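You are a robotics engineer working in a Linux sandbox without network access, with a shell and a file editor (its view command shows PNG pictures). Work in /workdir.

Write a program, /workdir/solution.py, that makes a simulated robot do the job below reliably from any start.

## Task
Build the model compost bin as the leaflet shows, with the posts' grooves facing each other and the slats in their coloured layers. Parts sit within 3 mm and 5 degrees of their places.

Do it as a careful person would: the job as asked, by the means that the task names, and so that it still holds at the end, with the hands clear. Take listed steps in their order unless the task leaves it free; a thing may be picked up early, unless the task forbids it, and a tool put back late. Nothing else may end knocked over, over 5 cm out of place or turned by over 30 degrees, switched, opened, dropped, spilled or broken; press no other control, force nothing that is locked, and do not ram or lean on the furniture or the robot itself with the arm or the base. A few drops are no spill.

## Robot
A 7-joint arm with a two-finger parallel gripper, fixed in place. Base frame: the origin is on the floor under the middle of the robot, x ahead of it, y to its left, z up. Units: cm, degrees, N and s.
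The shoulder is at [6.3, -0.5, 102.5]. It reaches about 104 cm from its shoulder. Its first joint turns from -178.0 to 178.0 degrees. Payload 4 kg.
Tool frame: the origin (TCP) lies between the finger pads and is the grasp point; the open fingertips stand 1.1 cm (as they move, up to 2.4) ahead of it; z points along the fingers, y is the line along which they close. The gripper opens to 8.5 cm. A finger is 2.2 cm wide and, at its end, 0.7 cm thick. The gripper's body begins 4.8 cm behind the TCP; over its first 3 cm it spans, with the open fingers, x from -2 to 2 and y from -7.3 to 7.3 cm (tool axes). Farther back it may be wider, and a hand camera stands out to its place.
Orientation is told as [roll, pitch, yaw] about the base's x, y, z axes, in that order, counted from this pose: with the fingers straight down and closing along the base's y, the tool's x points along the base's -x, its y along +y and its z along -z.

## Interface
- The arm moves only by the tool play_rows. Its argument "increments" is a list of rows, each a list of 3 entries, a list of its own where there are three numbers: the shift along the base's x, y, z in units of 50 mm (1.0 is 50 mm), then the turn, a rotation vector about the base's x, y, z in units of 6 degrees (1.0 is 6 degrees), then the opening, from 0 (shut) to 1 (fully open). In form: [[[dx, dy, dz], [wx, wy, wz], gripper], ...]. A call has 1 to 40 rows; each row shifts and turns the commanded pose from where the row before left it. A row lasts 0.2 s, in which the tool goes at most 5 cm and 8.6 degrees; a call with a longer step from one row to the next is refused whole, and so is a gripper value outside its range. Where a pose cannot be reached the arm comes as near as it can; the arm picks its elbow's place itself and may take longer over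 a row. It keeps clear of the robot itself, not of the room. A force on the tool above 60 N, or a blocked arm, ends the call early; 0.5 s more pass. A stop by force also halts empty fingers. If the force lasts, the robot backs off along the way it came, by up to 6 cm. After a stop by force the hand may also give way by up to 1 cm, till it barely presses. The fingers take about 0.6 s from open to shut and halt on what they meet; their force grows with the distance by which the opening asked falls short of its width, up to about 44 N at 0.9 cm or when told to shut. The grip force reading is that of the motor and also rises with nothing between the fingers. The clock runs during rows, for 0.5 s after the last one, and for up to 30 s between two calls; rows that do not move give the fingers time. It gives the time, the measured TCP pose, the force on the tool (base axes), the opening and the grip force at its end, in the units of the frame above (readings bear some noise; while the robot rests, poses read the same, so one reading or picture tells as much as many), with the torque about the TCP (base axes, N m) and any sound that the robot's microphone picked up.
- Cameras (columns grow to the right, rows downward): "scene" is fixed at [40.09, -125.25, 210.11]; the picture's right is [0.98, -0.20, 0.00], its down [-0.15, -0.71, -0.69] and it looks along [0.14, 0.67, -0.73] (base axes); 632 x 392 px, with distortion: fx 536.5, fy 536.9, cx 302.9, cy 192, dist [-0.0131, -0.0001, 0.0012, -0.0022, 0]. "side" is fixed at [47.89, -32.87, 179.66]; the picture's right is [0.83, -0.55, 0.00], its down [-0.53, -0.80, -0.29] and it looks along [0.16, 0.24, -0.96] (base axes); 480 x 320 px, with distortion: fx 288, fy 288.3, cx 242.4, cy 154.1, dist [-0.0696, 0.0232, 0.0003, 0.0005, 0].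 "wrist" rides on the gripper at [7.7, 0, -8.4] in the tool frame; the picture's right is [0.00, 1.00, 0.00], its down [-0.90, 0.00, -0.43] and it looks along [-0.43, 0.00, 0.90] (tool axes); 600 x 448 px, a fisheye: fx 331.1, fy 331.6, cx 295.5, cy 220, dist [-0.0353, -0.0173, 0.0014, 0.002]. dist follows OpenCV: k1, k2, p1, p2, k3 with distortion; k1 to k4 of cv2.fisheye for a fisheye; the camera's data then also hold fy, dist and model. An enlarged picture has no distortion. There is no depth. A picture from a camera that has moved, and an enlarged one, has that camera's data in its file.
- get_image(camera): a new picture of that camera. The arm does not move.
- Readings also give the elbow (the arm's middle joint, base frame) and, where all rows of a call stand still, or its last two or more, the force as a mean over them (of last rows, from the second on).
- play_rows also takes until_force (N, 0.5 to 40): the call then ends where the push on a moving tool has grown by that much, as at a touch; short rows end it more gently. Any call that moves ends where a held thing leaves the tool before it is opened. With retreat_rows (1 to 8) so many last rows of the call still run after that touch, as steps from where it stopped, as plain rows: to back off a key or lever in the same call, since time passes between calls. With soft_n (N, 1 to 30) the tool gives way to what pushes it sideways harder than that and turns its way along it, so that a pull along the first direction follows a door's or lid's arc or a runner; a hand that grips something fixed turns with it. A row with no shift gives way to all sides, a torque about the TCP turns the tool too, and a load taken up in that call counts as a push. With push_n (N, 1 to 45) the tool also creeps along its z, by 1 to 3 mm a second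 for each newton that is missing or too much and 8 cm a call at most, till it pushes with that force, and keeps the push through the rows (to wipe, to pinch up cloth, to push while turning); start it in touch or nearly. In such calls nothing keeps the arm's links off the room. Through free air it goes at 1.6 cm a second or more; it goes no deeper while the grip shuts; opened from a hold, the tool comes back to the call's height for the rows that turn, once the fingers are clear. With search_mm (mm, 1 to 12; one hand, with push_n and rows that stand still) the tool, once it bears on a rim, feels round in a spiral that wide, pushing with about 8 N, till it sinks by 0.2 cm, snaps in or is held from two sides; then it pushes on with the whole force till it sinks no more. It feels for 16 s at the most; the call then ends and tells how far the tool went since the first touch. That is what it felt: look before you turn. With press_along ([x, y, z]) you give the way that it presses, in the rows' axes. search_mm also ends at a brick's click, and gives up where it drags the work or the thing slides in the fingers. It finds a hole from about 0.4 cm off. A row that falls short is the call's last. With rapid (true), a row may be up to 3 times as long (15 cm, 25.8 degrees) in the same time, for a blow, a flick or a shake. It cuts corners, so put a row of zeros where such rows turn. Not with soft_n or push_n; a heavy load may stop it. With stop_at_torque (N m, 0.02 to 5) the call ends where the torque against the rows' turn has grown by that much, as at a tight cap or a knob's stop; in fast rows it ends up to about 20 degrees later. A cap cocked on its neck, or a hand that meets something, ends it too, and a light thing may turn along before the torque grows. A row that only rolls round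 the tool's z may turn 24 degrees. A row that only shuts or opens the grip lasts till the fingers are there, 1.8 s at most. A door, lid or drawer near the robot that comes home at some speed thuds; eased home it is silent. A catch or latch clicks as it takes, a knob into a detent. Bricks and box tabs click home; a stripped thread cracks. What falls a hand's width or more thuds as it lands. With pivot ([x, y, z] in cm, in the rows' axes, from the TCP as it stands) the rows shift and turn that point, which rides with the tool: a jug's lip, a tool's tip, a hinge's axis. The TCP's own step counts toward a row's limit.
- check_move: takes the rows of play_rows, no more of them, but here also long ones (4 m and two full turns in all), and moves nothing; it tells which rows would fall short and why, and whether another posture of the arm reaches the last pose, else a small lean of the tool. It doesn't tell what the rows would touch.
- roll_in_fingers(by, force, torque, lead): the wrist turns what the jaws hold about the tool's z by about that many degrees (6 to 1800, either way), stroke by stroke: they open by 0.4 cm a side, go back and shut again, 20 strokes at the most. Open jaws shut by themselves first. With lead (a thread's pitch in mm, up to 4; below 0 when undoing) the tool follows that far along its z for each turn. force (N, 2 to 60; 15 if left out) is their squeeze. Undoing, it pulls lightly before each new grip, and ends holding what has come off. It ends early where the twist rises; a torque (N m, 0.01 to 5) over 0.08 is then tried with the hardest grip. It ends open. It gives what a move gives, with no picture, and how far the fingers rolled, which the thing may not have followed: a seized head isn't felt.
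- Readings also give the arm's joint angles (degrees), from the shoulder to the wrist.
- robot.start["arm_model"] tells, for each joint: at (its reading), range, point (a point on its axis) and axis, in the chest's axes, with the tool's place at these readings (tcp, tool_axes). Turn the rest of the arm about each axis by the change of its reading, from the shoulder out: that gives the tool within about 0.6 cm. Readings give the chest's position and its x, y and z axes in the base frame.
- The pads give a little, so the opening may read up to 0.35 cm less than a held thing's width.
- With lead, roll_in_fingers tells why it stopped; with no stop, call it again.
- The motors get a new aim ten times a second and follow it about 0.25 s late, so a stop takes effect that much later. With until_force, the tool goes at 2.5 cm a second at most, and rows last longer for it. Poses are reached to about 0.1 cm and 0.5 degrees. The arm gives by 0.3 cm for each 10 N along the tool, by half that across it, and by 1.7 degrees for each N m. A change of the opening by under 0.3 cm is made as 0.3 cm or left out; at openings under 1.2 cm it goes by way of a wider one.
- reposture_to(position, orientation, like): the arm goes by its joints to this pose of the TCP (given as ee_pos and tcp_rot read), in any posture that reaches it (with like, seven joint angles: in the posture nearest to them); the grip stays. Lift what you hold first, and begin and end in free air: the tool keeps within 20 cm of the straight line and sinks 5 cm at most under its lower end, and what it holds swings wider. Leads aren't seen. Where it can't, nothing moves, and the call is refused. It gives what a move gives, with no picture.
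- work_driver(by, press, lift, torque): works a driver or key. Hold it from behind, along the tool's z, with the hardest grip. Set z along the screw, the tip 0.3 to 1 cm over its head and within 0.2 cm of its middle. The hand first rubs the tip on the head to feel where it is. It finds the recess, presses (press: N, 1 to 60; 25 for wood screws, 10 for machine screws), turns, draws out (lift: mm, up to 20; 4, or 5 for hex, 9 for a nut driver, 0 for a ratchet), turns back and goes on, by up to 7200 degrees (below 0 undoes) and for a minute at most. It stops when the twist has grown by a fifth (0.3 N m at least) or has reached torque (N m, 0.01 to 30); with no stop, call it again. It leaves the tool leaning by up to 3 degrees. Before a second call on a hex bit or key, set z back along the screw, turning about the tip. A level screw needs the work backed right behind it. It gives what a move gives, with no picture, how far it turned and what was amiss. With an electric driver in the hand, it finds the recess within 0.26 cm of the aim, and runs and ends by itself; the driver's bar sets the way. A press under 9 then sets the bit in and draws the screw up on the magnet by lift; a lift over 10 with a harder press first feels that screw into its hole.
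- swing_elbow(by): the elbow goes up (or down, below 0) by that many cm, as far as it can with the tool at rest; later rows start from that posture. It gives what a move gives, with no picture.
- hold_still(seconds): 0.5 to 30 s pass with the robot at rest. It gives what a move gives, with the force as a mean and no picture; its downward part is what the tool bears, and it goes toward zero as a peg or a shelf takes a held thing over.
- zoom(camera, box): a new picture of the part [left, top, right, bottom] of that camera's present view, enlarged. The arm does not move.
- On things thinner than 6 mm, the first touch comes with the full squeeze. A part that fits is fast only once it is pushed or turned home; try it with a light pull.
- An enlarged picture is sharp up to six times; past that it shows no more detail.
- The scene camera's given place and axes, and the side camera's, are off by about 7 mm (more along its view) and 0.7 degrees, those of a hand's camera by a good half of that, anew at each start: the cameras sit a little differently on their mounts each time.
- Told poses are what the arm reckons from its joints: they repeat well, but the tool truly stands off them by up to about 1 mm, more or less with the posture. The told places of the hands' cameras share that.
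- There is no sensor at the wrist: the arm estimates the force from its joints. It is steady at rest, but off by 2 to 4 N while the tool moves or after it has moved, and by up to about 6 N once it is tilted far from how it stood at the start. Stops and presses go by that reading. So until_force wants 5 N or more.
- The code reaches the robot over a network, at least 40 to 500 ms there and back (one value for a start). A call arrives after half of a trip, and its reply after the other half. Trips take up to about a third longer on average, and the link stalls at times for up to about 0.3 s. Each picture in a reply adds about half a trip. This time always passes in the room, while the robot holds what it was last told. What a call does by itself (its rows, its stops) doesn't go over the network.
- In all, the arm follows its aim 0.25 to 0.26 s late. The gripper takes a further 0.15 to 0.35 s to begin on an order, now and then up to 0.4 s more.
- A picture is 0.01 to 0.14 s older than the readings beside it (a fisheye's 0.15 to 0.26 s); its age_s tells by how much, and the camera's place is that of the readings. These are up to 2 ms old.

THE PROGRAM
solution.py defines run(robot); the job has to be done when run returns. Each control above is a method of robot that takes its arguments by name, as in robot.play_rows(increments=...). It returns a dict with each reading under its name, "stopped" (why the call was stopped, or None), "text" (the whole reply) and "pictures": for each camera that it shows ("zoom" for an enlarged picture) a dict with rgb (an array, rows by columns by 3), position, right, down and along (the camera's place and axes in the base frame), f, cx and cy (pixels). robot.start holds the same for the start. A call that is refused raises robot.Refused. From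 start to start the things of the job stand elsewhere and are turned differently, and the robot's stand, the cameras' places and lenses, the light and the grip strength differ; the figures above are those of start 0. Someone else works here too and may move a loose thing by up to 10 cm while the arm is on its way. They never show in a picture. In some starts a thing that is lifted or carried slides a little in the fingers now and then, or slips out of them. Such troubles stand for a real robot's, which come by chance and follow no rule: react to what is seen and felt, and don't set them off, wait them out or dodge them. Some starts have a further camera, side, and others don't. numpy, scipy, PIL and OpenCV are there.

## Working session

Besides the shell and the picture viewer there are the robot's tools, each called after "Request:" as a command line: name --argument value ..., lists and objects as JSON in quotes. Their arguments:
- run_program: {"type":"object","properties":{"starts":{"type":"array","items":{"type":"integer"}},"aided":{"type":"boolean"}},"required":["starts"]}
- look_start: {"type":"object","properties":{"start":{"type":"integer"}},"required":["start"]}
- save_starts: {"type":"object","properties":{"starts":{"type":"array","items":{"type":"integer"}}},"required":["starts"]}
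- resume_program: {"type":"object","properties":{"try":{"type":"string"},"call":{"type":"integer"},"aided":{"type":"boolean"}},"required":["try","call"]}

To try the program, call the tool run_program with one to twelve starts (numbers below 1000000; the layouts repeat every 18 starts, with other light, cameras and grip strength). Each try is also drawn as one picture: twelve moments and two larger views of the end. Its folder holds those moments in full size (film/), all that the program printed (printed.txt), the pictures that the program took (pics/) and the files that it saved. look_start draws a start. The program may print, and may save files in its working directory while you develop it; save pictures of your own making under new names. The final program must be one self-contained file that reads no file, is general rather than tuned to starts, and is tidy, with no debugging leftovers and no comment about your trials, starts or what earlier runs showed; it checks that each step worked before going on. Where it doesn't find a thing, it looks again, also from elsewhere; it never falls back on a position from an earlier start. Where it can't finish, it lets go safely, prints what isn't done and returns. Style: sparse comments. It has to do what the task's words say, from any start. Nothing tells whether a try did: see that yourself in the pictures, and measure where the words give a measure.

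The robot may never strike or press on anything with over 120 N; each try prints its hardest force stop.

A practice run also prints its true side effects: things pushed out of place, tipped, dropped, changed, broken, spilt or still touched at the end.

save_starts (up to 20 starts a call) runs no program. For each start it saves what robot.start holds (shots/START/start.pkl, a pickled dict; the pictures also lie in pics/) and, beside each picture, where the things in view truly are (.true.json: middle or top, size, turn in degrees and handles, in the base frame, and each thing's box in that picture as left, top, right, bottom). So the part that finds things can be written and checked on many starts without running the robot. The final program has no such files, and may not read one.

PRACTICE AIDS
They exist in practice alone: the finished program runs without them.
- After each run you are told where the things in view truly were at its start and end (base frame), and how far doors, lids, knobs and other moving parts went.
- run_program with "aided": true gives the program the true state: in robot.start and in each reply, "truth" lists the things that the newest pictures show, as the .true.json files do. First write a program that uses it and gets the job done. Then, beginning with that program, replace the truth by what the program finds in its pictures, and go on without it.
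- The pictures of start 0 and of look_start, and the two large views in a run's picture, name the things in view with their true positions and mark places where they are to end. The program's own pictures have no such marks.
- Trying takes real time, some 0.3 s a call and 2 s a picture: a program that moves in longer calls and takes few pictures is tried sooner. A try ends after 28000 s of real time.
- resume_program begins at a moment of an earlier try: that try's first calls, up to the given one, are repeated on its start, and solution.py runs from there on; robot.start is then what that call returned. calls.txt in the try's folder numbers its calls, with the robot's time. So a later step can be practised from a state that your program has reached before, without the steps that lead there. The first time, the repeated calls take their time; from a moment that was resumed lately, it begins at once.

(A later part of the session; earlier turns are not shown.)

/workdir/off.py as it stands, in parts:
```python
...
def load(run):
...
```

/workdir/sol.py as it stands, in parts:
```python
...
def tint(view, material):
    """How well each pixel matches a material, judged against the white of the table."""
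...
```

```bash
cd /workdir; grep -v "colour \|elbow\|refit" runs/021_start66/log.txt | cut -c1-220 | head -100; tail -30 runs/021_start66/printed.txt | cut -c1-200
```

```text
calibration 7 (array([ 0.01, -0.2 , -0.12,  0.02, -0.28, -0.11]), array([ 63.02, -16.54,  76.22]), np.float64(3.2988048318155436), 0.014452531834516497)
spots post [(array([ 49.2, -43.2]), 2.526), (array([ 49.2, -50.4]), 2.356), (array([ 50.6, -36.2]), 2.26), (array([ 49. , -56.2]), 1.878)]
   off [-0.1  -0.03  0.13] [-0.29 -0.42 -0.17] [-56.3  25.8   8.8  99.  -17.2  37.1  30.5]
   lump post [ 49.2  -43.2   80.77] shots 19 23 (array([ 52.07, -41.18,  79.42]), array([-0.44, -0.89, -0.08]))
  [001] examine post share 0.18 shot 23 [ 53.22 -34.17  75.48] 160.9 moved [  0.09   0.1    0.22  58.65 162.07   3.21]
   keep post 0.18 gap -0.63 [ 51.27 -39.36  75.28] [-0.76  0.26  0.59] [-0.35 -0.94 -0.04] 
   lump post [ 49.2  -50.4   80.77] shots 23 27 (array([ 51.4 , -46.22,  79.88]), array([-0.5 , -0.84, -0.19]))
   lump post [ 51.4  -46.22  80.77] shots 27 31 (array([ 51.89, -43.33,  79.59]), array([-0.46, -0.89, -0.09]))
  [002] examine post share 0.22 shot 31 [ 52.26 -31.64  76.78] 173.5 moved [-0.05  0.1   0.27  7.45 88.74  1.47]
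   keep post 0.22 gap -0.63 [ 51.89 -37.17  76.49] [-0.74  0.08 -0.67] [-0.07 -1.   -0.05] 
   lump post [ 50.6  -36.2   80.77] shots 31 35 (array([ 53.36, -37.41,  79.42]), array([-0.79, -0.57, -0.24]))
  [003] examine post share 0.34 shot 35 [ 52.08 -31.55  75.4 ] 177.2 moved [   0.53   11.21   -0.07 -115.      5.1  -135.14]
   keep post 0.34 gap -0.63 [ 51.86 -37.1   75.37] [-0.59  0.03 -0.81] [-0.04 -1.   -0.01] 
   off [ 0.13 -0.01 -0.11] [-0.   -0.   -0.22] [-46.4  55.9  23.2  34.9 -19.3  89.5   6.6]
   lump post [ 49.   -56.2   80.77] shots 35 39 (array([ 47.96, -52.96,  78.68]), array([ 0.11,  0.98, -0.19]))
  [004] examine post share 0.24 shot 39 [ 50.03 -48.65  76.48] 149.0 moved [ 1.54 -0.39  1.27 29.84 76.47 -2.59]
   keep post 0.24 gap -0.63 [ 47.96 -53.76  75.82] [-0.52  0.31 -0.79] [-0.37 -0.92 -0.12] 
spots thermometer [(array([ 66.8, -36.6]), 0.338), (array([ 70.8, -36.2]), 0.326), (array([ 48.2, -53.2]), 0.291), (array([ 44. , -54.4]), 0.075), (array([ 78.4, -57.2]), 0.06)]
  [005] thermometer share 0.43 shot 42 [ 68.91 -35.42  77.71] -87.3 moved [0.73 0.38 0.67 3.17 0.76 7.41]
   keep thermometer 0.43 gap 0.66 [ 68.48 -32.87  77.52] [ 0.01 -0.06 -1.  ] [ 0.16 -0.98  0.07] 
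  [006] thermometer share 0.59 shot 45 [ 71.15 -36.32  76.94] -9.2 moved [-0.07  0.08 -0.03 -2.59  0.71  1.17]
   keep thermometer 0.59 gap -0.06 [ 68.63 -36.4   76.3 ] [ 0.24  0.01 -0.97] [0.97 0.03 0.24] 
  [007] survey ['base', 'brown slat', 'brown slat', 'brown slat', 'brown slat', 'green slat', 'green slat', 'green slat', 'green slat', 'holder', 'lid', 'post', 'post', 'post', 'rack', 'thermometer', 'tray', 'tube', 'yel
spots post [(array([ 48. , -43.2]), 2.583), (array([ 49.2, -50.2]), 2.303), (array([ 50.2, -36.2]), 2.256), (array([ 52. , -41.2]), 2.103)]
   lump post [ 48.   -43.2   80.77] shots 59 63 (array([ 52.02, -41.11,  79.53]), array([-0.43, -0.9 , -0.07]))
   lump post [ 52.02 -41.11  80.77] shots 63 67 (array([ 50.37, -40.63,  79.14]), array([-0.23, -0.96, -0.12]))
  [009] examine post share 0.24 shot 67 [ 51.77 -42.7   75.12] 174.9 moved [  -0.4   -11.13   -0.82    4.64    9.53 -178.18]
   keep post 0.24 gap -0.63 [ 51.91 -37.16  75.43] [-0.66  0.06 -0.75] [0.03 1.   0.06] 
   off [ 0.04 -0.16  0.06] [0.35 0.05 0.35] [-56.5  32.8  13.3  88.2 -19.7  42.4  30.2]
   lump post [ 49.2  -50.2   80.77] shots 67 71 (array([ 49.62, -47.9 ,  78.96]), array([0.32, 0.94, 0.07]))
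  [010] examine post share 0.24 shot 71 [ 50.03 -41.64  75.37] 177.8 moved [  0.33   0.05  -0.03   6.94 171.63   1.81]
   keep post 0.24 gap -1.06 [ 49.74 -47.18  75.25] [-0.87  0.03  0.49] [-0.05 -1.   -0.02] 
   lump post [ 50.2  -36.2   80.77] shots 71 75 (array([ 53.55, -37.29,  79.44]), array([-0.82, -0.55, -0.17]))
  [011] examine post share 0.12 shot 75 [ 48.49 -43.71  75.4 ] -53.3 moved [ -1.48  -1.37   0.02 -75.49 -43.69   3.46]
   keep post 0.12 gap -0.63 [ 53.   -40.49  75.55] [ 0.47 -0.63 -0.62] [0.81 0.58 0.03] 
   lump post [ 52.   -41.2   80.77] shots 75 79 (array([ 53.68, -39.29,  79.43]), array([-0.66, -0.74, -0.14]))
  [012] examine post share 0.24 shot 79 [ 52.13 -31.52  75.97] -175.5 moved [   0.47   11.18    0.54 -149.16   11.33  -93.77]
   keep post 0.24 gap -0.63 [ 51.8  -37.04  75.6 ] [-0.44 -0.03  0.9 ] [-0.06 -1.   -0.07] 
  [013] survey ['base', 'brown slat', 'brown slat', 'brown slat', 'brown slat', 'green slat', 'green slat', 'green slat', 'green slat', 'holder', 'lid', 'post', 'post', 'post', 'rack', 'thermometer', 'tray', 'tube', 'yel
== ('post', 2) post [ 48.3  -46.52  79.99] z0 cost 0.0 leans 0 0 w 2.4 [0.   0.   8.99] t 498.8 real 737 call 240
   off [ 0.02  0.15 -0.05] [ 0.14 -0.13 -0.06] [-49.9  51.4  -4.7  56.3   3.5  72.4 135. ]
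  closed 2.4 42.9 [-1.2 -0.7  0.8] [-0.05 -0.02  0.08  0.14 -0.13 -0.06]
   carry 26 heights 3.0 4.2 6.0
  [017] grip post share 1.00 shot 83 [66.1  -9.43 78.9 ] -176.9 moved [-0.02  0.02 -0.08  0.16 -0.43 -0.07]
   settled 1 0.015
    h 1.05 [-0.02 -0.02  0.12  0.17 -0.13 -0.25] [-2.6 -0.3  0.9] [0.01, -0.34, 0.03]
    h -0.25 [ 0.02 -0.    0.55  0.07 -0.14 -0.25] [-2.8 -0.5  6.3] [0.0, -0.12, 0.05]
  lowered to 0.17 (0, 0)
  adopted ('post', 2) 0.13 [ 0.07  0.05  0.1  -0.   -0.04 -0.24]
== ('post', 1) post [ 48.38 -39.74  79.96] z0 cost 0.0 leans 0 0 w 2.4 [0.   0.   8.99] t 551.2 real 775 call 263
  closed 2.4 42.7 [-1.8  0.6  0.2] [-0.05  0.    0.09 -0.22  0.02 -0.1 ]
   carry 24 heights 3.0 3.2 4.7
     tight 0.91 loose 0.94 [-0.07  0.01 -0.07  0.38 -0.48 -0.11]
  [022] grip post share 0.91 shot 88 [ 66.88 -23.28  78.85] 93.2 moved [-0.06  0.01 -0.06  0.38  0.01 -0.08]
   off [-0.09  0.08  0.16] [-0.08 -0.12 -0.07] [-22.8  62.3 -10.8  37.6   9.6  80.2 109.3]
   settled 1 0.019
    h 1.05 [ 0.06 -0.01 -0.07 -0.09 -0.02 -0.07] [-0.2 -0.2  1.3] [0.04, -0.11, 0.05]
    h -0.25 [ 0.04 -0.02  0.3   0.01 -0.02 -0.07] [-2.2  0.6  3.8] [0.02, -0.15, 0.14]
  lowered to 0.10 (0, 0)
  adopted ('post', 1) 0.10 [ 0.05 -0.03  0.06 -0.18  0.14 -0.19]
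== ('post', 3) post [ 48.48 -32.91  79.94] z0 cost 0.0 leans 0 0 w 2.4 [0.   0.   8.99] t 602.0 real 818 call 287
  closed 2.4 42.8 [-1.2  0.2  1.4] [-0.   -0.04 -0.01  0.22 -0.12  0.13]
   carry 20 heights 3.0 4.0 4.7
  [027] grip post share 0.96 shot 93 [59.13 -9.73 78.65] -86.7 moved [ 0.    0.1   0.04  0.33 -0.26  0.12]
   settled 5 0.030
    h 1.05 [-0.01 -0.03 -0.01 -0.14 -0.04  0.07] [-1.   0.1  0.3] [0.03, -0.24, 0.09]
    h -0.25 [ 0.04 -0.04  0.26 -0.04 -0.04  0.07] [-3.2  0.5  6.2] [0.06, -0.2, 0.0]
  lowered to 0.06 (0, 0)
  adopted ('post', 3) 0.16 [-0.01 -0.05  0.14  0.05 -0.01  0.19]
TROUBLE no post is in view t 652.1 call 314 [55.27 -1.93 86.3 ]
spots post [(array([ 64.8, -31.8]), 1.858), (array([ 49.2, -51.6]), 1.858), (array([ 71.8, -31.4]), 1.822), (array([ 49. , -55.8]), 1.736)]
   lump post [ 64.8  -31.8   80.77] shots 108 112 (array([ 63.04, -35.89,  78.77]), array([-0.99, -0.01,  0.14]))
   lump post [ 63.04 -35.89  80.77] shots 112 116 (array([ 62.3 , -37.27,  79.01]), array([-0.98,  0.14,  0.12]))
  [030] examine post share 0.10 shot 116 [ 69.16 -37.95  78.72] 97.9 moved [ 10.86   0.99   3.38   4.89 170.77 -32.4 ]
   keep post 0.10 gap 1.05 [ 63.65 -38.5   78.32] [-0.12  0.87  0.47] [-0.99 -0.1  -0.07] 
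   off [-0.15  0.05 -0.09] [-0.05  0.06  0.01] [-35.4  15.6  18.5 114.9 -21.2  16.1  20.3]
   off [0.12 0.   0.15] [-0.08 -0.06 -0.24] [-48.6  66.   12.5  15.9 -11.3 106.4   1.7]
   lump post [ 49.2  -51.6   80.77] shots 116 120 (array([ 49.75, -48.58,  78.96]), array([-0.41, -0.9 , -0.11]))
  [031] examine post share 0.29 shot 120 [ 46.75 -46.98  75.2 ] 178.1 moved [-0.65 -1.24 -0.06  5.47 95.56  1.85]
   keep post 0.29 gap -0.75 [ 46.69 -52.53  75.07] [-0.73  0.02 -0.68] [-0.01 -1.   -0.02] 
   lump post [ 71.8  -31.4   80.77] shots 120 124 (array([ 67.49, -35.89,  78.76]), array([-0.94,  0.3 ,  0.15]))
   lump post [ 67.49 -35.89  80.77] shots 124 128 (array([ 64.24, -36.42,  78.98]), array([-0.97,  0.05,  0.26]))
  [032] examine post share 0.16 shot 128 [ 59.76 -30.85  75.44] -121.0 moved [   0.24    0.03    0.26 -148.97   86.16   -6.8 ]
   keep post 0.16 gap -0.63 [ 64.55 -33.64  75.53] [-0.41 -0.68  0.6 ] [ 0.86 -0.5   0.02] 
   lump post [ 49.   -55.8   80.77] shots 128 132 (array([ 48.02, -52.05,  78.71]), array([ 0.09,  1.  , -0.  ]))
  [033] examine post share 0.27 shot 132 [ 46.87 -45.96  75.24] 177.6 moved [-0.49 -0.68  0.04  4.46 95.92  1.84]
   keep post 0.27 gap -0.66 [ 46.72 -51.51  75.13] [-0.78  0.03 -0.63] [-0.03 -1.   -0.02] 
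  [034] survey ['base', 'brown slat', 'brown slat', 'brown slat', 'brown slat', 'green slat', 'green slat', 'green slat', 'green slat', 'holder', 'lid', 'post', 'post', 'post', 'rack', 'thermometer', 'tray', 'tube', 'yel
spots post [(array([ 49.2, -51.2]), 1.944), (array([ 65.2, -31.8]), 1.873), (array([ 49., -56.]), 1.82), (array([ 71.6, -31.4]), 1.785)]
   lump post [ 49.2  -51.2   80.77] shots 146 150 (array([ 49.89, -47.62,  79.12]), array([-0.41, -0.9 , -0.13]))
  [036] examine post share 0.28 shot 150 [ 47.36 -50.42  74.61] 0.2 moved [  0.3   -4.9   -0.62 -12.48  -5.68 177.43]
   keep post 0.28 gap -1.06 [ 47.63 -44.89  74.99] [ 0.79  0.   -0.61] [0.05 1.   0.07] 
   lump post [ 65.2  -31.8   80.77] shots 150 154 (array([ 67.57, -35.06,  78.09]), array([-0.61, -0.75,  0.25]))
   lump post [ 67.57 -35.06  80.77] shots 154 158 (array([ 64.73, -36.75,  79.26]), array([-0.95,  0.2 ,  0.24]))
  [037] examine post share 0.13 shot 158 [ 69.54 -37.85  79.99] 87.6 moved [  11.02   -0.52    0.76  -10.78 -113.68  137.13]
   keep post 0.13 gap 1.18 [ 63.99 -37.71  79.92] [ 0.03  0.65 -0.76] [-1.    0.03 -0.01] 
   lump post [ 49.   -56.    80.77] shots 158 162 (array([ 48.1 , -52.56,  78.63]), array([ 0.11,  0.97, -0.22]))
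  [038] examine post share 0.18 shot 162 [ 47.85 -46.16  75.58] -7.8 moved [-0.03  0.12 -0.09 -0.28  3.39 -0.42]
   keep post 0.18 gap -0.63 [ 47.35 -51.69  75.82] [ 0.68 -0.09 -0.73] [-0.09 -1.    0.04] 
   lump post [ 71.6  -31.4   80.77] shots 162 166 (array([ 67.31, -36.11,  78.85]), array([-0.94,  0.32,  0.13]))
trouble: no post is in view
trouble: no post is in view
trouble: no post is in view
trouble: no post is in view
trouble: no post is in view
trouble: no post is in view
built 3 real 2608 s waiting 1637 sim 2933.6 pics 478
Not done (no post is in view): post, tube, brown slat, brown slat, brown slat, brown slat, green slat, green slat, green slat, green slat, yellow slat, yellow slat, yellow slat, yellow slat, lid, ther
```

View /workdir/runs/021_start66/film.png

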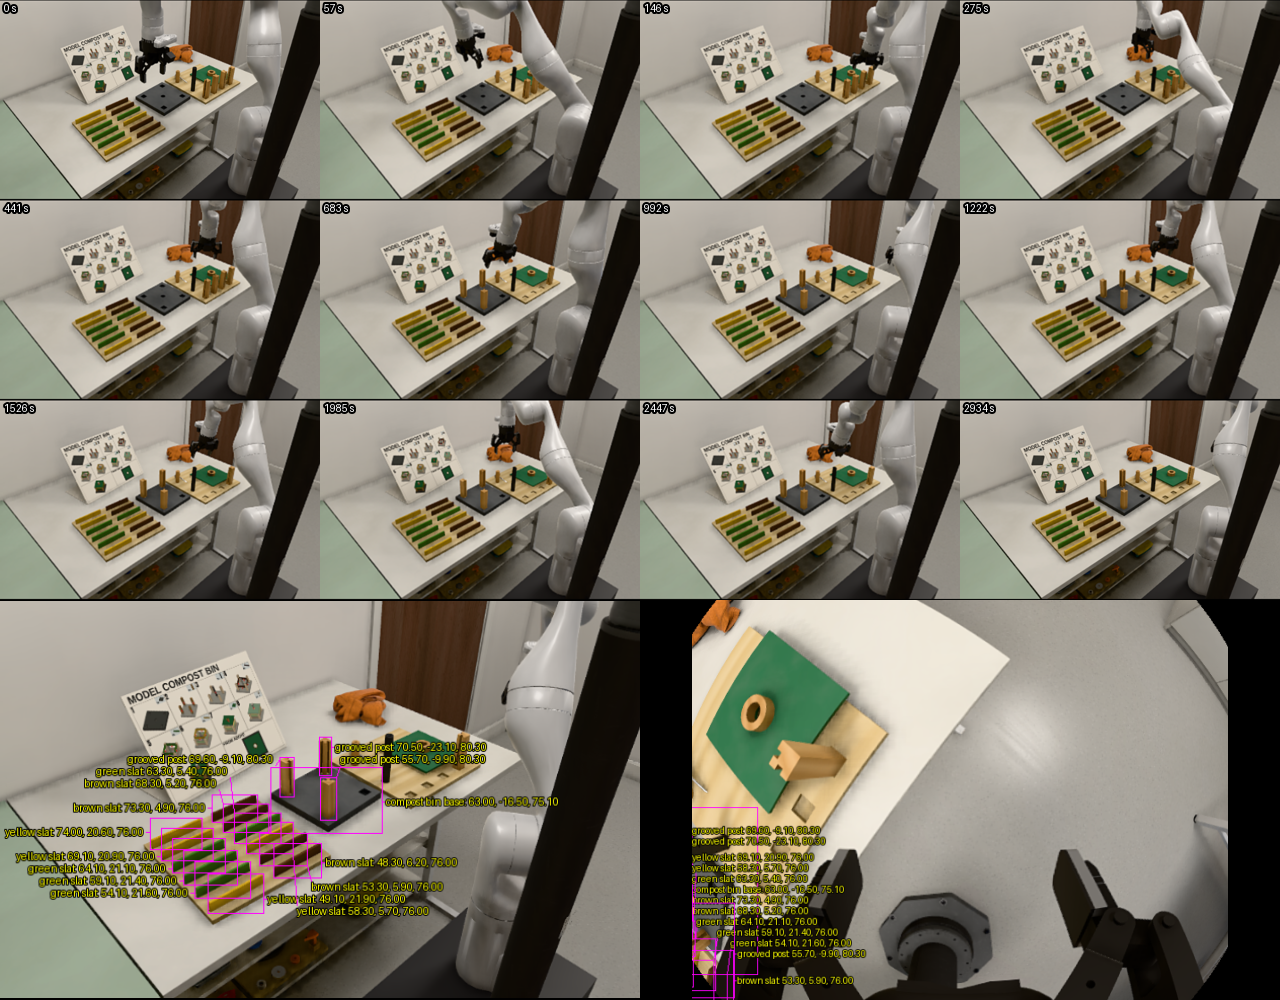

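```bash
cd /workdir; cat src/c_detect.py; cat off.py; cat src/z_dbg.py | head -120
```

```text
# ---------------------------------------------------------------- finding things by colour

CELL = 0.2
GROUND = np.stack(np.meshgrid(np.arange(24, 96, CELL), np.arange(-80, 64, CELL), [0.0], indexing='ij'), -1)[:, :, 0]
# Ranges, with their softness, of redness, blueness and brightness.
MATERIALS = {
    'base': ((-0.06, 0.14, 0.06), (-0.14, 0.18, 0.08), (0.26, 0.62, 0.08)),
    'wood': ((0.12, 0.26, 0.05), (-0.55, -0.16, 0.08), (0.5, 2, 0.1)),
    'post': ((0.25, 0.58, 0.04), (-1.5, -0.25, 0.1), (0.16, 2, 0.1)),
    'lid': ((-3, -0.27, 0.1), (-0.62, 0.1, 0.1), (-1, 2, 0.1)),
    'brown': ((0.27, 0.78, 0.08), (-4, 1, 0.1), (-1, 0.38, 0.08)),
    'green': ((-0.78, -0.08, 0.1), (-4, -0.55, 0.1), (-1, 2, 0.1)),
    'yellow': ((0.17, 0.37, 0.06), (-4, -0.75, 0.15), (0.2, 2, 0.08)),
}
ALIKE = {'post': ('post', 'yellow', 'brown'), 'yellow': ('yellow', 'post'), 'brown': ('brown', 'post', 'tube'),
         'tube': ('tube', 'brown'), 'green': ('green',), 'lid': ('lid', 'green')}


def band(x, low, high, soft):
    return np.clip((x - low) / soft + 0.5, 0, 1) * np.clip((high - x) / soft + 0.5, 0, 1)


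def table_white(views):
    samples = []
    for v in views:
        uv = v.project(GROUND[60:300:4, 50:620:4] + TABLE * UP)
        samples.append(v.sample(v.image, uv)[v.covers(uv)])
    table = np.concatenate(samples)
    level = table.min(1)
    return np.median(table[(level >= np.percentile(level, 70)) & (level <= np.percentile(level, 92))], 0)


def tint(view, material):
    """How well each pixel matches a material, judged against the white of the table."""
    grain = float(np.clip(view.focal[0] / 500, 1, 2.5))
    r, g, b = cv2.split((cv2.GaussianBlur(view.image, (0, 0), 0.7 * grain) + 2) / (view.white + 2))
    red, blue = np.log(r / g) + 0.1 * g, np.log(b / g)
    if material == 'tube':
        return band(r - g, -0.04, 0.05, 0.02) * band(g - b, -1, 0.11, 0.03) * band(g, -1, 0.29, 0.06)
    reds, blues, greens = MATERIALS[material]
    return band(red, *reds) * band(blue, *blues) * band(g, *greens)


def strange_edges(view, outlines):
    """How dense round each pixel the sharp edges are that the known outlines do not account for."""
    def slope(blur):
        smooth = cv2.GaussianBlur(np.log(view.image + 100), (0, 0), blur)
        return np.hypot(cv2.Sobel(smooth, -1, 1, 0), cv2.Sobel(smooth, -1, 0, 1)).mean(2)

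    cm, grain = view.focal[0] / (view.eye[2] - TABLE), view.focal[0] / 500
    unknown, uv = np.ones(view.size[::-1], np.float32), view.project(outlines)
    cv2.polylines(unknown, uv[view.covers(uv, -200).all(1)].astype(np.int32), False, 0, int(0.6 * cm))
    fine = slope(grain)
    sharp = np.clip((fine - 1.3 * slope(3 * grain) - 2 * np.median(fine)) / 0.04 - 0.25, 0, 1) * unknown
    return cv2.GaussianBlur(sharp, (0, 0), 0.4 * cm)


def colour_share(views, material, shape, T, others):
    """The share of a shape's visible surface that has the material's colour."""
    matching, total = 0.0, 0.5
    for v in views:
        points, area = shape.facets(T, v.eye)
        uv = v.project(points)
        area = area * (v.covers(uv) & ~Solids(v.hand + list(others)).hide(v.eye, points))
        matching, total = matching + area @ v.sample(tint(v, material), uv), total + area.sum()
    return matching / total


def unobstructed(view, z, solids):
    """The coarse cells of a plane in whose direction the picture shows none of the solids."""
    points = GROUND[1::3, 1::3] + z * UP
    free = view.covers(view.project(points), 8)
    free[free] = ~Solids(solids).hide(view.eye, view.eye + 1.5 * (points[free] - view.eye))
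    return cv2.erode(free.astype(np.float32), np.ones((3, 3)))


def plan_view(views, cue, heights, known=()):
    """Map over the table of where the pictures agree at the given heights on a material, or on another cue."""
    total = weight = 1e-4
    for v in views:
        match = np.sqrt(cue(v) if callable(cue) else tint(v, cue))
        for z in heights:
            if z not in v.plans:
                points = GROUND[1::3, 1::3] + z * UP
                sharpness = np.minimum(v.scale(points) / 6, 2.0) ** 3
                v.plans[z] = v.project(points).astype(np.float32), (unobstructed(v, z, v.hand) * sharpness).astype(np.float32)
            uv, w = v.plans[z]
            uv, w = (cv2.resize(a, GROUND.shape[1::-1]) for a in (uv, w * unobstructed(v, z, known) if known else w))
            total, weight = total + w * v.sample(match, uv), weight + w
    return ((total / (weight + 0.05)) ** 2).astype(np.float32)


def peaks(plan, half, yaws, count, least=0.2, contrast=0.8):
    """Places and turns at which a rectangle of the given half size stands out in a map."""
    n = int((np.hypot(*half) + 1) / CELL) + 2
    offsets = np.stack(np.meshgrid(*[np.arange(-n, n + 1) * CELL] * 2, indexing='ij'), -1)
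    score, turn = np.full(plan.shape, -1.0), np.zeros(plan.shape)
    for yaw in yaws:
        out = (np.abs(offsets @ rz(yaw)[:2, :2]) - half).max(-1)
        inside, around = band(out, -99, 0, CELL), band(out, 0, 1, CELL)
        match = cv2.filter2D(plan, -1, inside / inside.sum() - contrast * around / around.sum())
        score, turn = np.maximum(score, match), np.where(match > score, yaw, turn)
    found = []
    while len(found) < count and score.max() > least:
        at = np.unravel_index(score.argmax(), score.shape)
        T = pose(GROUND[at], rz(turn[at]))
        found.append((T, float(score[at])))
        score[(np.abs(carry(inv(T), GROUND)[..., :2]) < 2 * np.array(half) + 0.6).all(-1)] = -1
    return found


def covered(view, solids):
    """The pixels of an enlarged picture that show one of the solids."""
    uv = np.stack(np.meshgrid(*[np.arange(2.5, n, 6) for n in view.size]), -1)
    rays = np.dstack([(uv - view.centre) / view.focal, np.ones(uv.shape[:2])]) @ view.axes.T
    hit = np.isfinite(Solids(solids).hit(view.eye, rays.reshape(-1, 3))).reshape(uv.shape[:2])
    return cv2.resize(hit.astype(np.float32), view.rgb.shape[1::-1])


def evidence(view, material, alike, screens):
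    """For each pixel, how much it speaks for or against a thing of the material that is not yet known."""
    vote = tint(view, material) - 0.45
    vote = np.where(covered(view, view.hand + screens) > 0.2, np.maximum(vote, 0), vote) * (covered(view, view.hand + alike) < 0.2)
    vote[[0, -1]] = vote[:, [0, -1]] = 0
    return cv2.GaussianBlur(vote, (0, 0), 2.0)


def lump(views, votes, centre, world):
    """Middle and axes (shortest first) of the largest piece of free space near a centre that all pictures vote for."""
    ticks = np.arange(-11, 11.1, 0.4)
    grid = np.stack(np.meshgrid(ticks, ticks, np.arange(0.2, 20, 0.4), indexing='ij'), -1) + [*centre[:2], TABLE]
    opinions = np.array([v.sample(vote, v.project(grid)) for v, vote in zip(views, votes)])
    full = (np.maximum(opinions, 0) + 2 * np.minimum(opinions, 0)).sum(0) > 0.7
    full[full] = world.distances(grid[full]).min(0) > 0
    pieces, count = ndimage.label(full, np.ones((3, 3, 3)))
    points = grid[pieces == np.bincount(pieces.ravel())[1:].argmax() + 1] if count else []
    if len(points) < 20:
        return None
    return points.mean(0), np.linalg.eigh(np.cov(points.T))[1].T


def cover_best(views, votes, shape, T, floor, penalty):
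    """The pose near T in which the shape's outlines hold the most votes, and their sum."""
    frame = pose(carry(T, shape.middle))
    rest = inv(frame) @ T

    def loss(x):
        S = nudged(frame, x) @ rest
        total = 40 * penalty(S)
        for v, vote in zip(views, votes):
            points, area = shape.facets(S, v.eye)
            total -= (area * np.clip((points[:, 2] - floor) / 0.3 + 0.5, 0, 1)) @ v.sample(vote, v.project(points))
        return total

    best = optimize.minimize(loss, np.zeros(6), method='Nelder-Mead', options=dict(
        initial_simplex=np.r_[np.zeros((1, 6)), np.diag([0.8, 0.8, -0.8, 12, 12, 12])], xatol=0.1, fatol=0.02, maxfev=450))
    return nudged(frame, best.x) @ rest, -best.fun
from sol import *
import sol,glob,pickle,types
def load(run):
    d=pickle.load(open(f'/workdir/runs/{run}/dbg.pkl','rb'))
    files=[f for f in sorted(glob.glob(f'/workdir/runs/{run}/pics/*.png'),key=lambda f:int(f.split('/')[-1].split('_')[0])) if not f.split('/')[-1].startswith('000')]
    assert len(files)==len(d['shots']),(len(files),len(d['shots']))
    white=next(iter(d['states'].values()))['white'] if d['states'] else d.get('white')
    def view(k):
        shot,tool,width=d['shots'][k][:3]
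        v=View(dict(shot,rgb=cv2.imread(files[k])[:,:,::-1].copy()),d['mount'],placed(tool,hand_solids(width),0.1),white)
        v.tool=tool; v.width=width
        return v
    d['view']=view; d['files']=files; d['white']=white
    return d
def bare(d,survey=0):
    j=Job.__new__(Job); j.mount=d['mount']; j.camera=d['camera']; j.calibrated=True; j.white=d['white']
    j.base=None; j.fixtures=[]; j.loose=[]; j.built={}; j.held=j.grip=None; j.homes=[]; j.lost={}; j.unsure=False; j.failed_grasps=[]; j.rescues=3
    j.arm=types.SimpleNamespace(reply=dict(time_s=0),width=0); j.robot=types.SimpleNamespace(last={})
    for kind,col,T in (d['surveys'][survey] if isinstance(survey,int) else survey):
        p=Part(kind,T,col)
        if kind=='base': j.base=p
        elif kind in('rack','tray','holder'): j.fixtures.append(p)
        else: j.loose.append(p)
    for part, board in itertools.product(j.loose, j.fixtures):
        if part.kind in RECESSES and part.upright and board.kind in FLAT and over(board, part.middle):
            j.homes.append((RECESSES[part.kind], board.kind, inv(board.T) @ raised(part.T, SLOT_DEPTH)))
    return j
DBG['dir']='/workdir/view'


def overlay(v, items, sc=1):
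    im = cv2.resize(v.rgb, None, fx=sc, fy=sc, interpolation=cv2.INTER_CUBIC)
    for shape, T, others, col in items:
        for a, b in (v.project(carry(T, v.visible(shape, T, others))) + 0.5) * sc - 0.5:
            a, b = a + 0.2 * (b - a), b + 0.2 * (a - b)
            cv2.line(im, tuple((a * 16).astype(int)), tuple((b * 16).astype(int)), col, 1, cv2.LINE_AA, 4)
    return np.ascontiguousarray(im[::-1, ::-1, ::-1])


import os, pickle, time
np.set_printoptions(precision=2, suppress=True, linewidth=200)
DBG = dict(n=0, lines=[], shots=[], t0=time.time(), dir='.')


RESUME = None
DBG['calls'] = 0


class Counted:
    def __init__(self, robot):
        self.robot, self.start, self.Refused, self.last = robot, robot.start, robot.Refused, None

    def __getattr__(self, name):
        def call(**k):
            t = time.time()
            self.last = getattr(self.robot, name)(**k)
            DBG['calls'] += 1
            DBG['wait'] = DBG.get('wait', 0) + time.time() - t
            return self.last
        return call


def start_log(robot):
    DBG.update(n=0, lines=[], shots=[], grips=[], states={}, t0=time.time(), calls=0)
    return Counted(robot)


def save_state(job):
    def pack(p):
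        return (p.kind, p.colour, p.T)
    if job.base and not job.held:
        DBG['states'][DBG['calls']] = dict(base=pack(job.base), fixtures=list(map(pack, job.fixtures)), loose=list(map(pack, job.loose)),
                                           built={k: pack(p) for k, p in job.built.items()}, homes=list(job.homes), mount=job.mount, white=job.white)


def unpack_state(job, st):
    def part(t):
        return Part(t[0], t[2], t[1])
    job.base, job.fixtures, job.loose = part(st['base']), list(map(part, st['fixtures'])), list(map(part, st['loose']))
    job.built = {k: part(t) for k, t in st['built'].items()}
    job.homes, job.mount, job.white, job.calibrated = st['homes'], st['mount'], st['white'], True


def restore(job):
    if RESUME is None:
        return
    import base64
    st, stale = pickle.loads(base64.b64decode(RESUME))
    unpack_state(job, st)
    job.arm.opening = job.arm.width
    job.unsure = stale


def keep_grip(part, T, sigma, pads, found, scene):
    truth = [t for t in (scene.robot.last.get('truth') or []) if norm(np.array(t.get('centre', t.get('middle', [0, 0, 0]))) - carry(T, part.shape.middle)) < 2.5]
    DBG['grips'].append(dict(shot=len(DBG['shots']) - 1, kind=part.kind, T=T, sigma=sigma, pads=pads, found=found, truth=truth))
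    if truth:
        c = np.array(truth[0].get('centre', truth[0].get('middle')))
        log('     truth - prior', pads[:3, :3].T @ (c - carry(T, part.shape.middle)), 'truth - found', pads[:3, :3].T @ (c - carry(found, part.shape.middle)), {k: v for k, v in truth[0].items() if k not in ('name', 'centre', 'box', 'middle')})


def log(*a):
    DBG['lines'].append(' '.join(str(x) for x in a))
    with open(DBG['dir'] + '/log.txt', 'a') as f:
        f.write(DBG['lines'][-1] + '\n')


def keep_shot(shot, scene):
    DBG['shots'].append(({k: v for k, v in shot.items() if k != 'rgb'}, scene.arm.tool, scene.arm.width))


def show(tag, views, shape, T0, T, others, share, frame=None, always=False):
    if not always and (len(views) > 3 or views and views[0].fisheye is not None):
        log('  (%s share %.2f)' % (tag, share), T[:3, 3], '%.1f' % bearing(T[:3, 0]))
        return
    DBG['n'] += 1
    d = np.array(difference(T0, T))
    if frame is not None:
        M = inv(frame) @ T @ inv(T0) @ frame
        d = np.array(difference(np.eye(4), M))
    log('  [%03d] %s share %.2f' % (DBG['n'], tag, share), 'shot', len(DBG['shots']), T[:3, 3], '%.1f' % bearing(T[:3, 0]), 'moved', d.ravel())
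    if views:
        im = np.hstack([overlay(v, [(shape, T, others, (255, 0, 0))]) for v in views])
        cv2.putText(im, '%03d %s %.2f' % (DBG['n'], tag, share), (4, 18), 0, 0.6, (255, 0, 255), 2)
        cv2.imwrite(DBG['dir'] + '/f%03d.jpg' % DBG['n'], im, [1, 88])


def show_all(scene, views):
    DBG['n'] += 1
    ims = [overlay(v, [(p.shape, p.T, scene.screens(p), (255, 0, 0)) for p in scene.parts()]) for v in views]
    ims = [cv2.copyMakeBorder(im, 0, 600 - im.shape[0], 0, 600 - im.shape[1], 0) for im in ims]
    ims += [ims[0] * 0] * (-len(ims) % 4)
    cv2.imwrite(DBG['dir'] + '/f%03d.jpg' % DBG['n'], np.vstack([np.hstack(ims[k:k + 4]) for k in range(0, len(ims), 4)]), [1, 88])
    log('  [%03d] survey' % DBG['n'], sorted(p.name for p in scene.parts()), 'real %.0f' % (time.time() - DBG['t0']))
    DBG.setdefault('surveys', []).append([(p.kind, p.colour, p.T) for p in scene.parts()])


def note_reply(reply):
    extra = [l for l in reply['text'].splitlines() if any(w in l.lower() for w in ('sound', 'thud', 'click', 'short', 'left the', 'slid', 'slip'))]
    if reply['stopped'] or extra:
        log('   !! t %.1f' % reply['time_s'], reply['stopped'], extra)


def end_log(job):
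    pickle.dump(dict(shots=DBG['shots'], mount=job.mount, camera=job.camera, surveys=DBG.get('surveys'), grips=DBG['grips'], states=DBG['states'], lumps=DBG.get('lumps'), white=job.white), open('dbg.pkl', 'wb'))
    print('built', len(job.built), 'real %.0f s' % (time.time() - DBG['t0']), 'waiting %.0f' % DBG['wait'], 'sim', job.arm.reply['time_s'], 'pics', len(DBG['shots']))
```

```bash
cd /workdir; cat src/b_vision.py
```

```text
# ---------------------------------------------------------------- pictures and model fitting

class View:
    """One picture with its camera; `mount` corrects the told place of the camera."""

    def __init__(self, picture, mount, hand=(), white=None):
        self.rgb = picture['rgb']
        self.image = self.rgb.astype(np.float32)
        u, _, vt = np.linalg.svd(np.stack([picture[k] for k in ('right', 'down', 'along')], 1))
        self.told = pose(picture['position'], u @ vt)
        self.focal = np.array([picture['f'], picture.get('fy', picture['f'])])
        self.centre = np.array([picture['cx'], picture['cy']])
        self.fisheye = picture['dist'] if picture.get('model') == 'fisheye' else None
        self.size = np.array(self.rgb.shape[1::-1])
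        self.hand, self.white, self.tensor = list(hand), white, (None, None)
        self.remount(mount)

    def remount(self, mount):
        T = nudged(self.told, mount)
        self.axes, self.eye, self.plans = T[:3, :3], T[:3, 3], {}
        return self

    def project(self, points):
        q = (points - self.eye) @ self.axes
        if self.fisheye is None:
            return q[..., :2] / np.maximum(q[..., 2:], 1e-3) * self.focal + self.centre
        h = np.hypot(q[..., 0], q[..., 1]) + 1e-9
        t = np.minimum(np.arctan2(h, q[..., 2]), 1.5)
        t = t * np.polyval([*self.fisheye[::-1], 1], t * t)
        return q[..., :2] * (t / h)[..., None] * self.focal + self.centre

    def covers(self, uv, rim=3):
        inside = ((uv > rim) & (uv < self.size - 1 - rim)).all(-1)
        return inside if self.fisheye is None else inside & (norm((uv - self.centre) / self.focal, axis=-1) < 0.97)

    def scale(self, points):
        return self.focal[0] / norm(points - self.eye, axis=-1)

    def sample(self, image, uv):
        flat = uv.reshape(-1, uv.shape[-2], 2).astype(np.float32)
        out = cv2.remap(image, flat, None, cv2.INTER_LINEAR, borderMode=cv2.BORDER_REPLICATE)
        return out.reshape(uv.shape[:-1] + image.shape[2:])

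    def gradients(self, blur):
        """Colour structure tensor, scaled so that a step of one level gives one."""
        blur = max(1.0, round(2 * blur) / 2)
        if blur != self.tensor[0]:
            smooth = cv2.GaussianBlur(self.image, (0, 0), blur)
            gx, gy = (cv2.Sobel(smooth, cv2.CV_32F, *d, scale=blur * 2.5 / 8) for d in ((1, 0), (0, 1)))
            self.tensor = blur, np.stack([(gx * gx).mean(2), (gx * gy).mean(2), (gy * gy).mean(2)], 2)
        return self.tensor[1]

    def visible(self, shape, T, others):
        lines = shape.edges(carry(inv(T), self.eye))
        world = carry(T, lines)
        uv = self.project(world)
        keep = self.covers(uv).all(1) & (norm(uv[:, 1] - uv[:, 0], axis=1) > 1.5)
        return lines[keep & ~Solids(self.hand + list(others)).hide(self.eye, world.reshape(-1, 3)).reshape(-1, 2).any(1)]

    def match(self, lines, reach):
        """For each segment the picture edge near it: point, normal, contrast and weight."""
        uv = self.project(lines)
        along, middle = uv[:, 1] - uv[:, 0], uv.mean(1)
        normal = unit(along)[:, ::-1] * [1, -1]
        step = np.maximum(0.6, reach * self.scale(lines.mean(1)) / 8)
        ticks = np.arange(-14, 15)
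        grid = (uv[:, 0, None, None] + along[:, None, None] * np.linspace(0.05, 0.95, 9)[:, None, None]
                + (normal * step[:, None])[:, None, None] * ticks[:, None])
        profile = self.sample(self.image, grid).mean(1)
        slope = norm(ndimage.gaussian_filter1d(profile, 1.5, axis=1, order=1), axis=2) * 2.2
        peak = (slope[:, 1:-1] >= slope[:, :-2]) & (slope[:, 1:-1] > slope[:, 2:])
        merit = peak * np.sqrt(slope[:, 1:-1]) * np.maximum(0, 1 - (ticks[1:-1] / 10) ** 2)
        i, k = np.arange(len(lines)), merit.argmax(1) + 1
        a, b, c = slope[i, k - 1], slope[i, k], slope[i, k + 1]
        offset = (ticks[k] + 0.5 * (a - c) / np.minimum(a - 2 * b + c, -1e-6)) * step
        contrast = np.where(merit.max(1) > 0, b, 0)
        apart = middle[:, None] - middle[None]
        crowded = ((np.abs(normal @ normal.T) > 0.95) & (np.abs((apart * normal[:, None]).sum(2)) < 4)
                   & (np.abs((apart * unit(along)[:, None]).sum(2)) < 0.45 * norm(along, axis=1)[:, None])
                   & (norm(lines.mean(1)[:, None] - lines.mean(1), axis=2) > 0.25)).any(1)
        weight = np.clip((contrast - 2) / 6, 0, 1) * np.where(crowded, 0.2, 1.0)
        return middle + normal * np.where(contrast > 0, offset, 0)[:, None], normal, contrast, weight

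    def misfit(self, lines, matches):
        """Distances (cm) of segments from the edges that they were matched to."""
        point, normal = matches[:2]
        return ((self.project(lines).mean(1) - point) * normal).sum(1) / self.scale(lines.mean(1))


def descend(residual, x, sigma, weight, noise, rounds=4):
    """Robust least squares with a prior of the given spread around zero; spread 0 fixes a value."""
    free = np.flatnonzero(sigma)
    x = np.array(x, float)
    for _ in range(rounds):
        r = residual(x)
        J = np.stack([(residual(x + 1e-3 * np.eye(len(x))[k]) - r) / 1e-3 for k in free], 1)
        w = weight / (1 + (r / noise) ** 2) / (2 * noise) ** 2
        x[free] -= np.linalg.solve(J.T @ (J * w[:, None]) + np.diag(sigma[free] ** -2.0),
                                   J.T @ (w * r) + x[free] * sigma[free] ** -2.0)
    return x


def fit(views, shape, T, sigma, others=(), reach=0.3, frame=None):
    """Pose of a shape by its edges, and the share of its edges that the pictures confirm.

    `sigma` is the spread of the guess T along and about the axes of `frame`."""
    frame = pose(carry(T, shape.middle)) if frame is None else frame
    rest, x, sigma = inv(frame) @ T, np.zeros(6), np.array(sigma, float)
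    finest = 2.5 / max(v.scale(frame[:3, 3]) for v in views)
    for window in [max(finest, reach / 2 ** k) for k in range(5)]:
        T = nudged(frame, x) @ rest
        seen = [(v, lines) for v in views for lines in [v.visible(shape, T, others)] if len(lines)]
        if sum(len(lines) for _, lines in seen) < 8:
            return T, 0.0
        matches = [v.match(carry(T, lines), window) for v, lines in seen]

        def residual(y):
            S = nudged(frame, y) @ rest
            return np.concatenate([v.misfit(carry(S, lines), m) for (v, lines), m in zip(seen, matches)])

        x = descend(residual, x, sigma, np.concatenate([m[3] for m in matches]), window / 4)
    contrast = np.concatenate([m[2] for m in matches])
    close = np.abs(residual(x)) < np.concatenate([0.025 + 0.6 / v.scale(carry(T, l.mean(1))) for v, l in seen])
    return nudged(frame, x) @ rest, float(np.mean(close & (contrast > 3.5)))


def scan(views, shape, guesses, span, step, others=(), keep=3, plane=np.eye(3)[:2]):
    """The best few poses among the guesses, each shifted over a grid in a plane, judged by edges."""
    ticks = np.arange(-round(span / step), round(span / step) + 1) * step
    shifts = np.array(list(itertools.product(ticks, ticks))) @ plane
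    found = []
    for T in guesses:
        total, count = np.zeros(len(shifts)), 10
        for v in views:
            lines = carry(T, v.visible(shape, T, others))
            if not len(lines):
                continue
            lines = lines[::1 + len(lines) // 90]
            uv, middle = v.project(lines), lines.mean(1)
            ny, nx = (unit(uv[:, 1] - uv[:, 0]) * [-1, 1]).T
            tensor = v.sample(v.gradients(0.6 * step * v.scale(middle[0])), v.project(middle + shifts[:, None]))
            across = (tensor * np.stack([nx * nx, 2 * nx * ny, ny * ny], 1)).sum(2)
            energy = tensor[..., 0] + tensor[..., 2]
            total += ((2 * across - energy) / (energy + 60) * (energy / (energy + 1000) + 1) / 2).sum(1)
            count += len(lines)
        found.append((total.max() / count, shifted(T, shifts[total.argmax()])))
    return [T for _, T in sorted(found, key=lambda f: -f[0])[:keep]]


def fit_held(views, shape, T, sigma, pads):
    """Pose of a held part: as it was taken, unless a slide along the pads fits clearly better."""
    firm = fit(views, shape, T, sigma * [0.3, 1, 0.2, 1, 0.1, 1], (), 0.15, pads)
    if firm[1] > 0.95:
        return firm
    guesses = [pads @ turned(ry(a)) @ inv(pads) @ T for a in np.arange(-18, 18.1, 1.5)]
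    plane = pads[:3, [0, 2]].T
    sunk = [shifted(S, 2.4 * plane[1]) for S in guesses]
    guesses = [T] + [S for around, span in ((guesses, 0.5), (guesses, 1.4), (sunk, 1.2))
                     for S in scan(views, shape, around, span, span / 16, (), 3, plane)]

    def merit(found):
        return found[1] - 0.01 * norm(np.r_[difference(np.eye(4), inv(pads) @ found[0] @ inv(T) @ pads)] / sigma * [1, 0, 1, 0, 1, 0]) ** 2

    slid = max((fit(views, shape, S, sigma, (), 0.15, pads) for S in guesses), key=merit)
    log('     tight %.2f loose %.2f' % (firm[1], slid[1]), np.r_[difference(np.eye(4), inv(pads) @ slid[0] @ inv(T) @ pads)])  #DBG
    return slid if merit(slid) > firm[1] + 0.05 else firm


def calibrate(views, base, mount, others=()):
    """Error of the camera's mount and pose of the base, from pictures of the base."""
    shape = SHAPES['base']
    flat = [2, 2, 1, 0.2, 0.2, 5]
    seen = []
    for v in views:
        guesses = [raised(base, h) @ turned(rz(a)) for a in range(-4, 5, 2) for h in (-2, -1, 0, 1, 2)]
        guesses = scan([v.remount(mount)], shape, guesses, 2.0, 0.15, others)
        T, share = max((fit([v], shape, S, [1, 1, 2, 2, 2, 3], others) for S in guesses), key=lambda f: f[1])
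        if share > 0.6:
            lines = v.visible(shape, T, others)
            seen.append((v, lines, v.match(carry(T, lines), 0.1)))
    if len(seen) < 4:
        return None

    def residual(x):
        T = nudged(base, x[6:])
        return np.concatenate([v.remount(x[:6]).misfit(carry(T, lines), m) for v, lines, m in seen])

    x = np.r_[mount, np.zeros(6)]
    for noise in (1.0, 0.3, 0.1, 0.04):
        x = descend(residual, x, np.array([1.0] * 6 + flat), np.concatenate([m[3] for *_, m in seen]), noise)
    return x[:6], nudged(base, x[6:]), float(np.median(np.abs(residual(x))))
```

```bash
cd /workdir; cat > t66.py <<'E'
from off import *
import sys
d=load(sys.argv[1])
ks=list(range(1,4))+list(range(11,19))
ims=[]
for k in range(15,19):
    v=d['view'](k)
    t=tint(v,'post')
    ims.append(np.vstack([v.rgb[:,:,::-1],np.dstack([t*255]*3).astype(np.uint8)])[::1])
H=max(i.shape[0] for i in ims)
im=np.hstack([cv2.resize(i,(400,800)) for i in ims])
cv2.imwrite('view/t66.png',im)
print(d['white'])
E
python t66.py 021_start66
```

```text
[254.96 254.94 250.  ]
```

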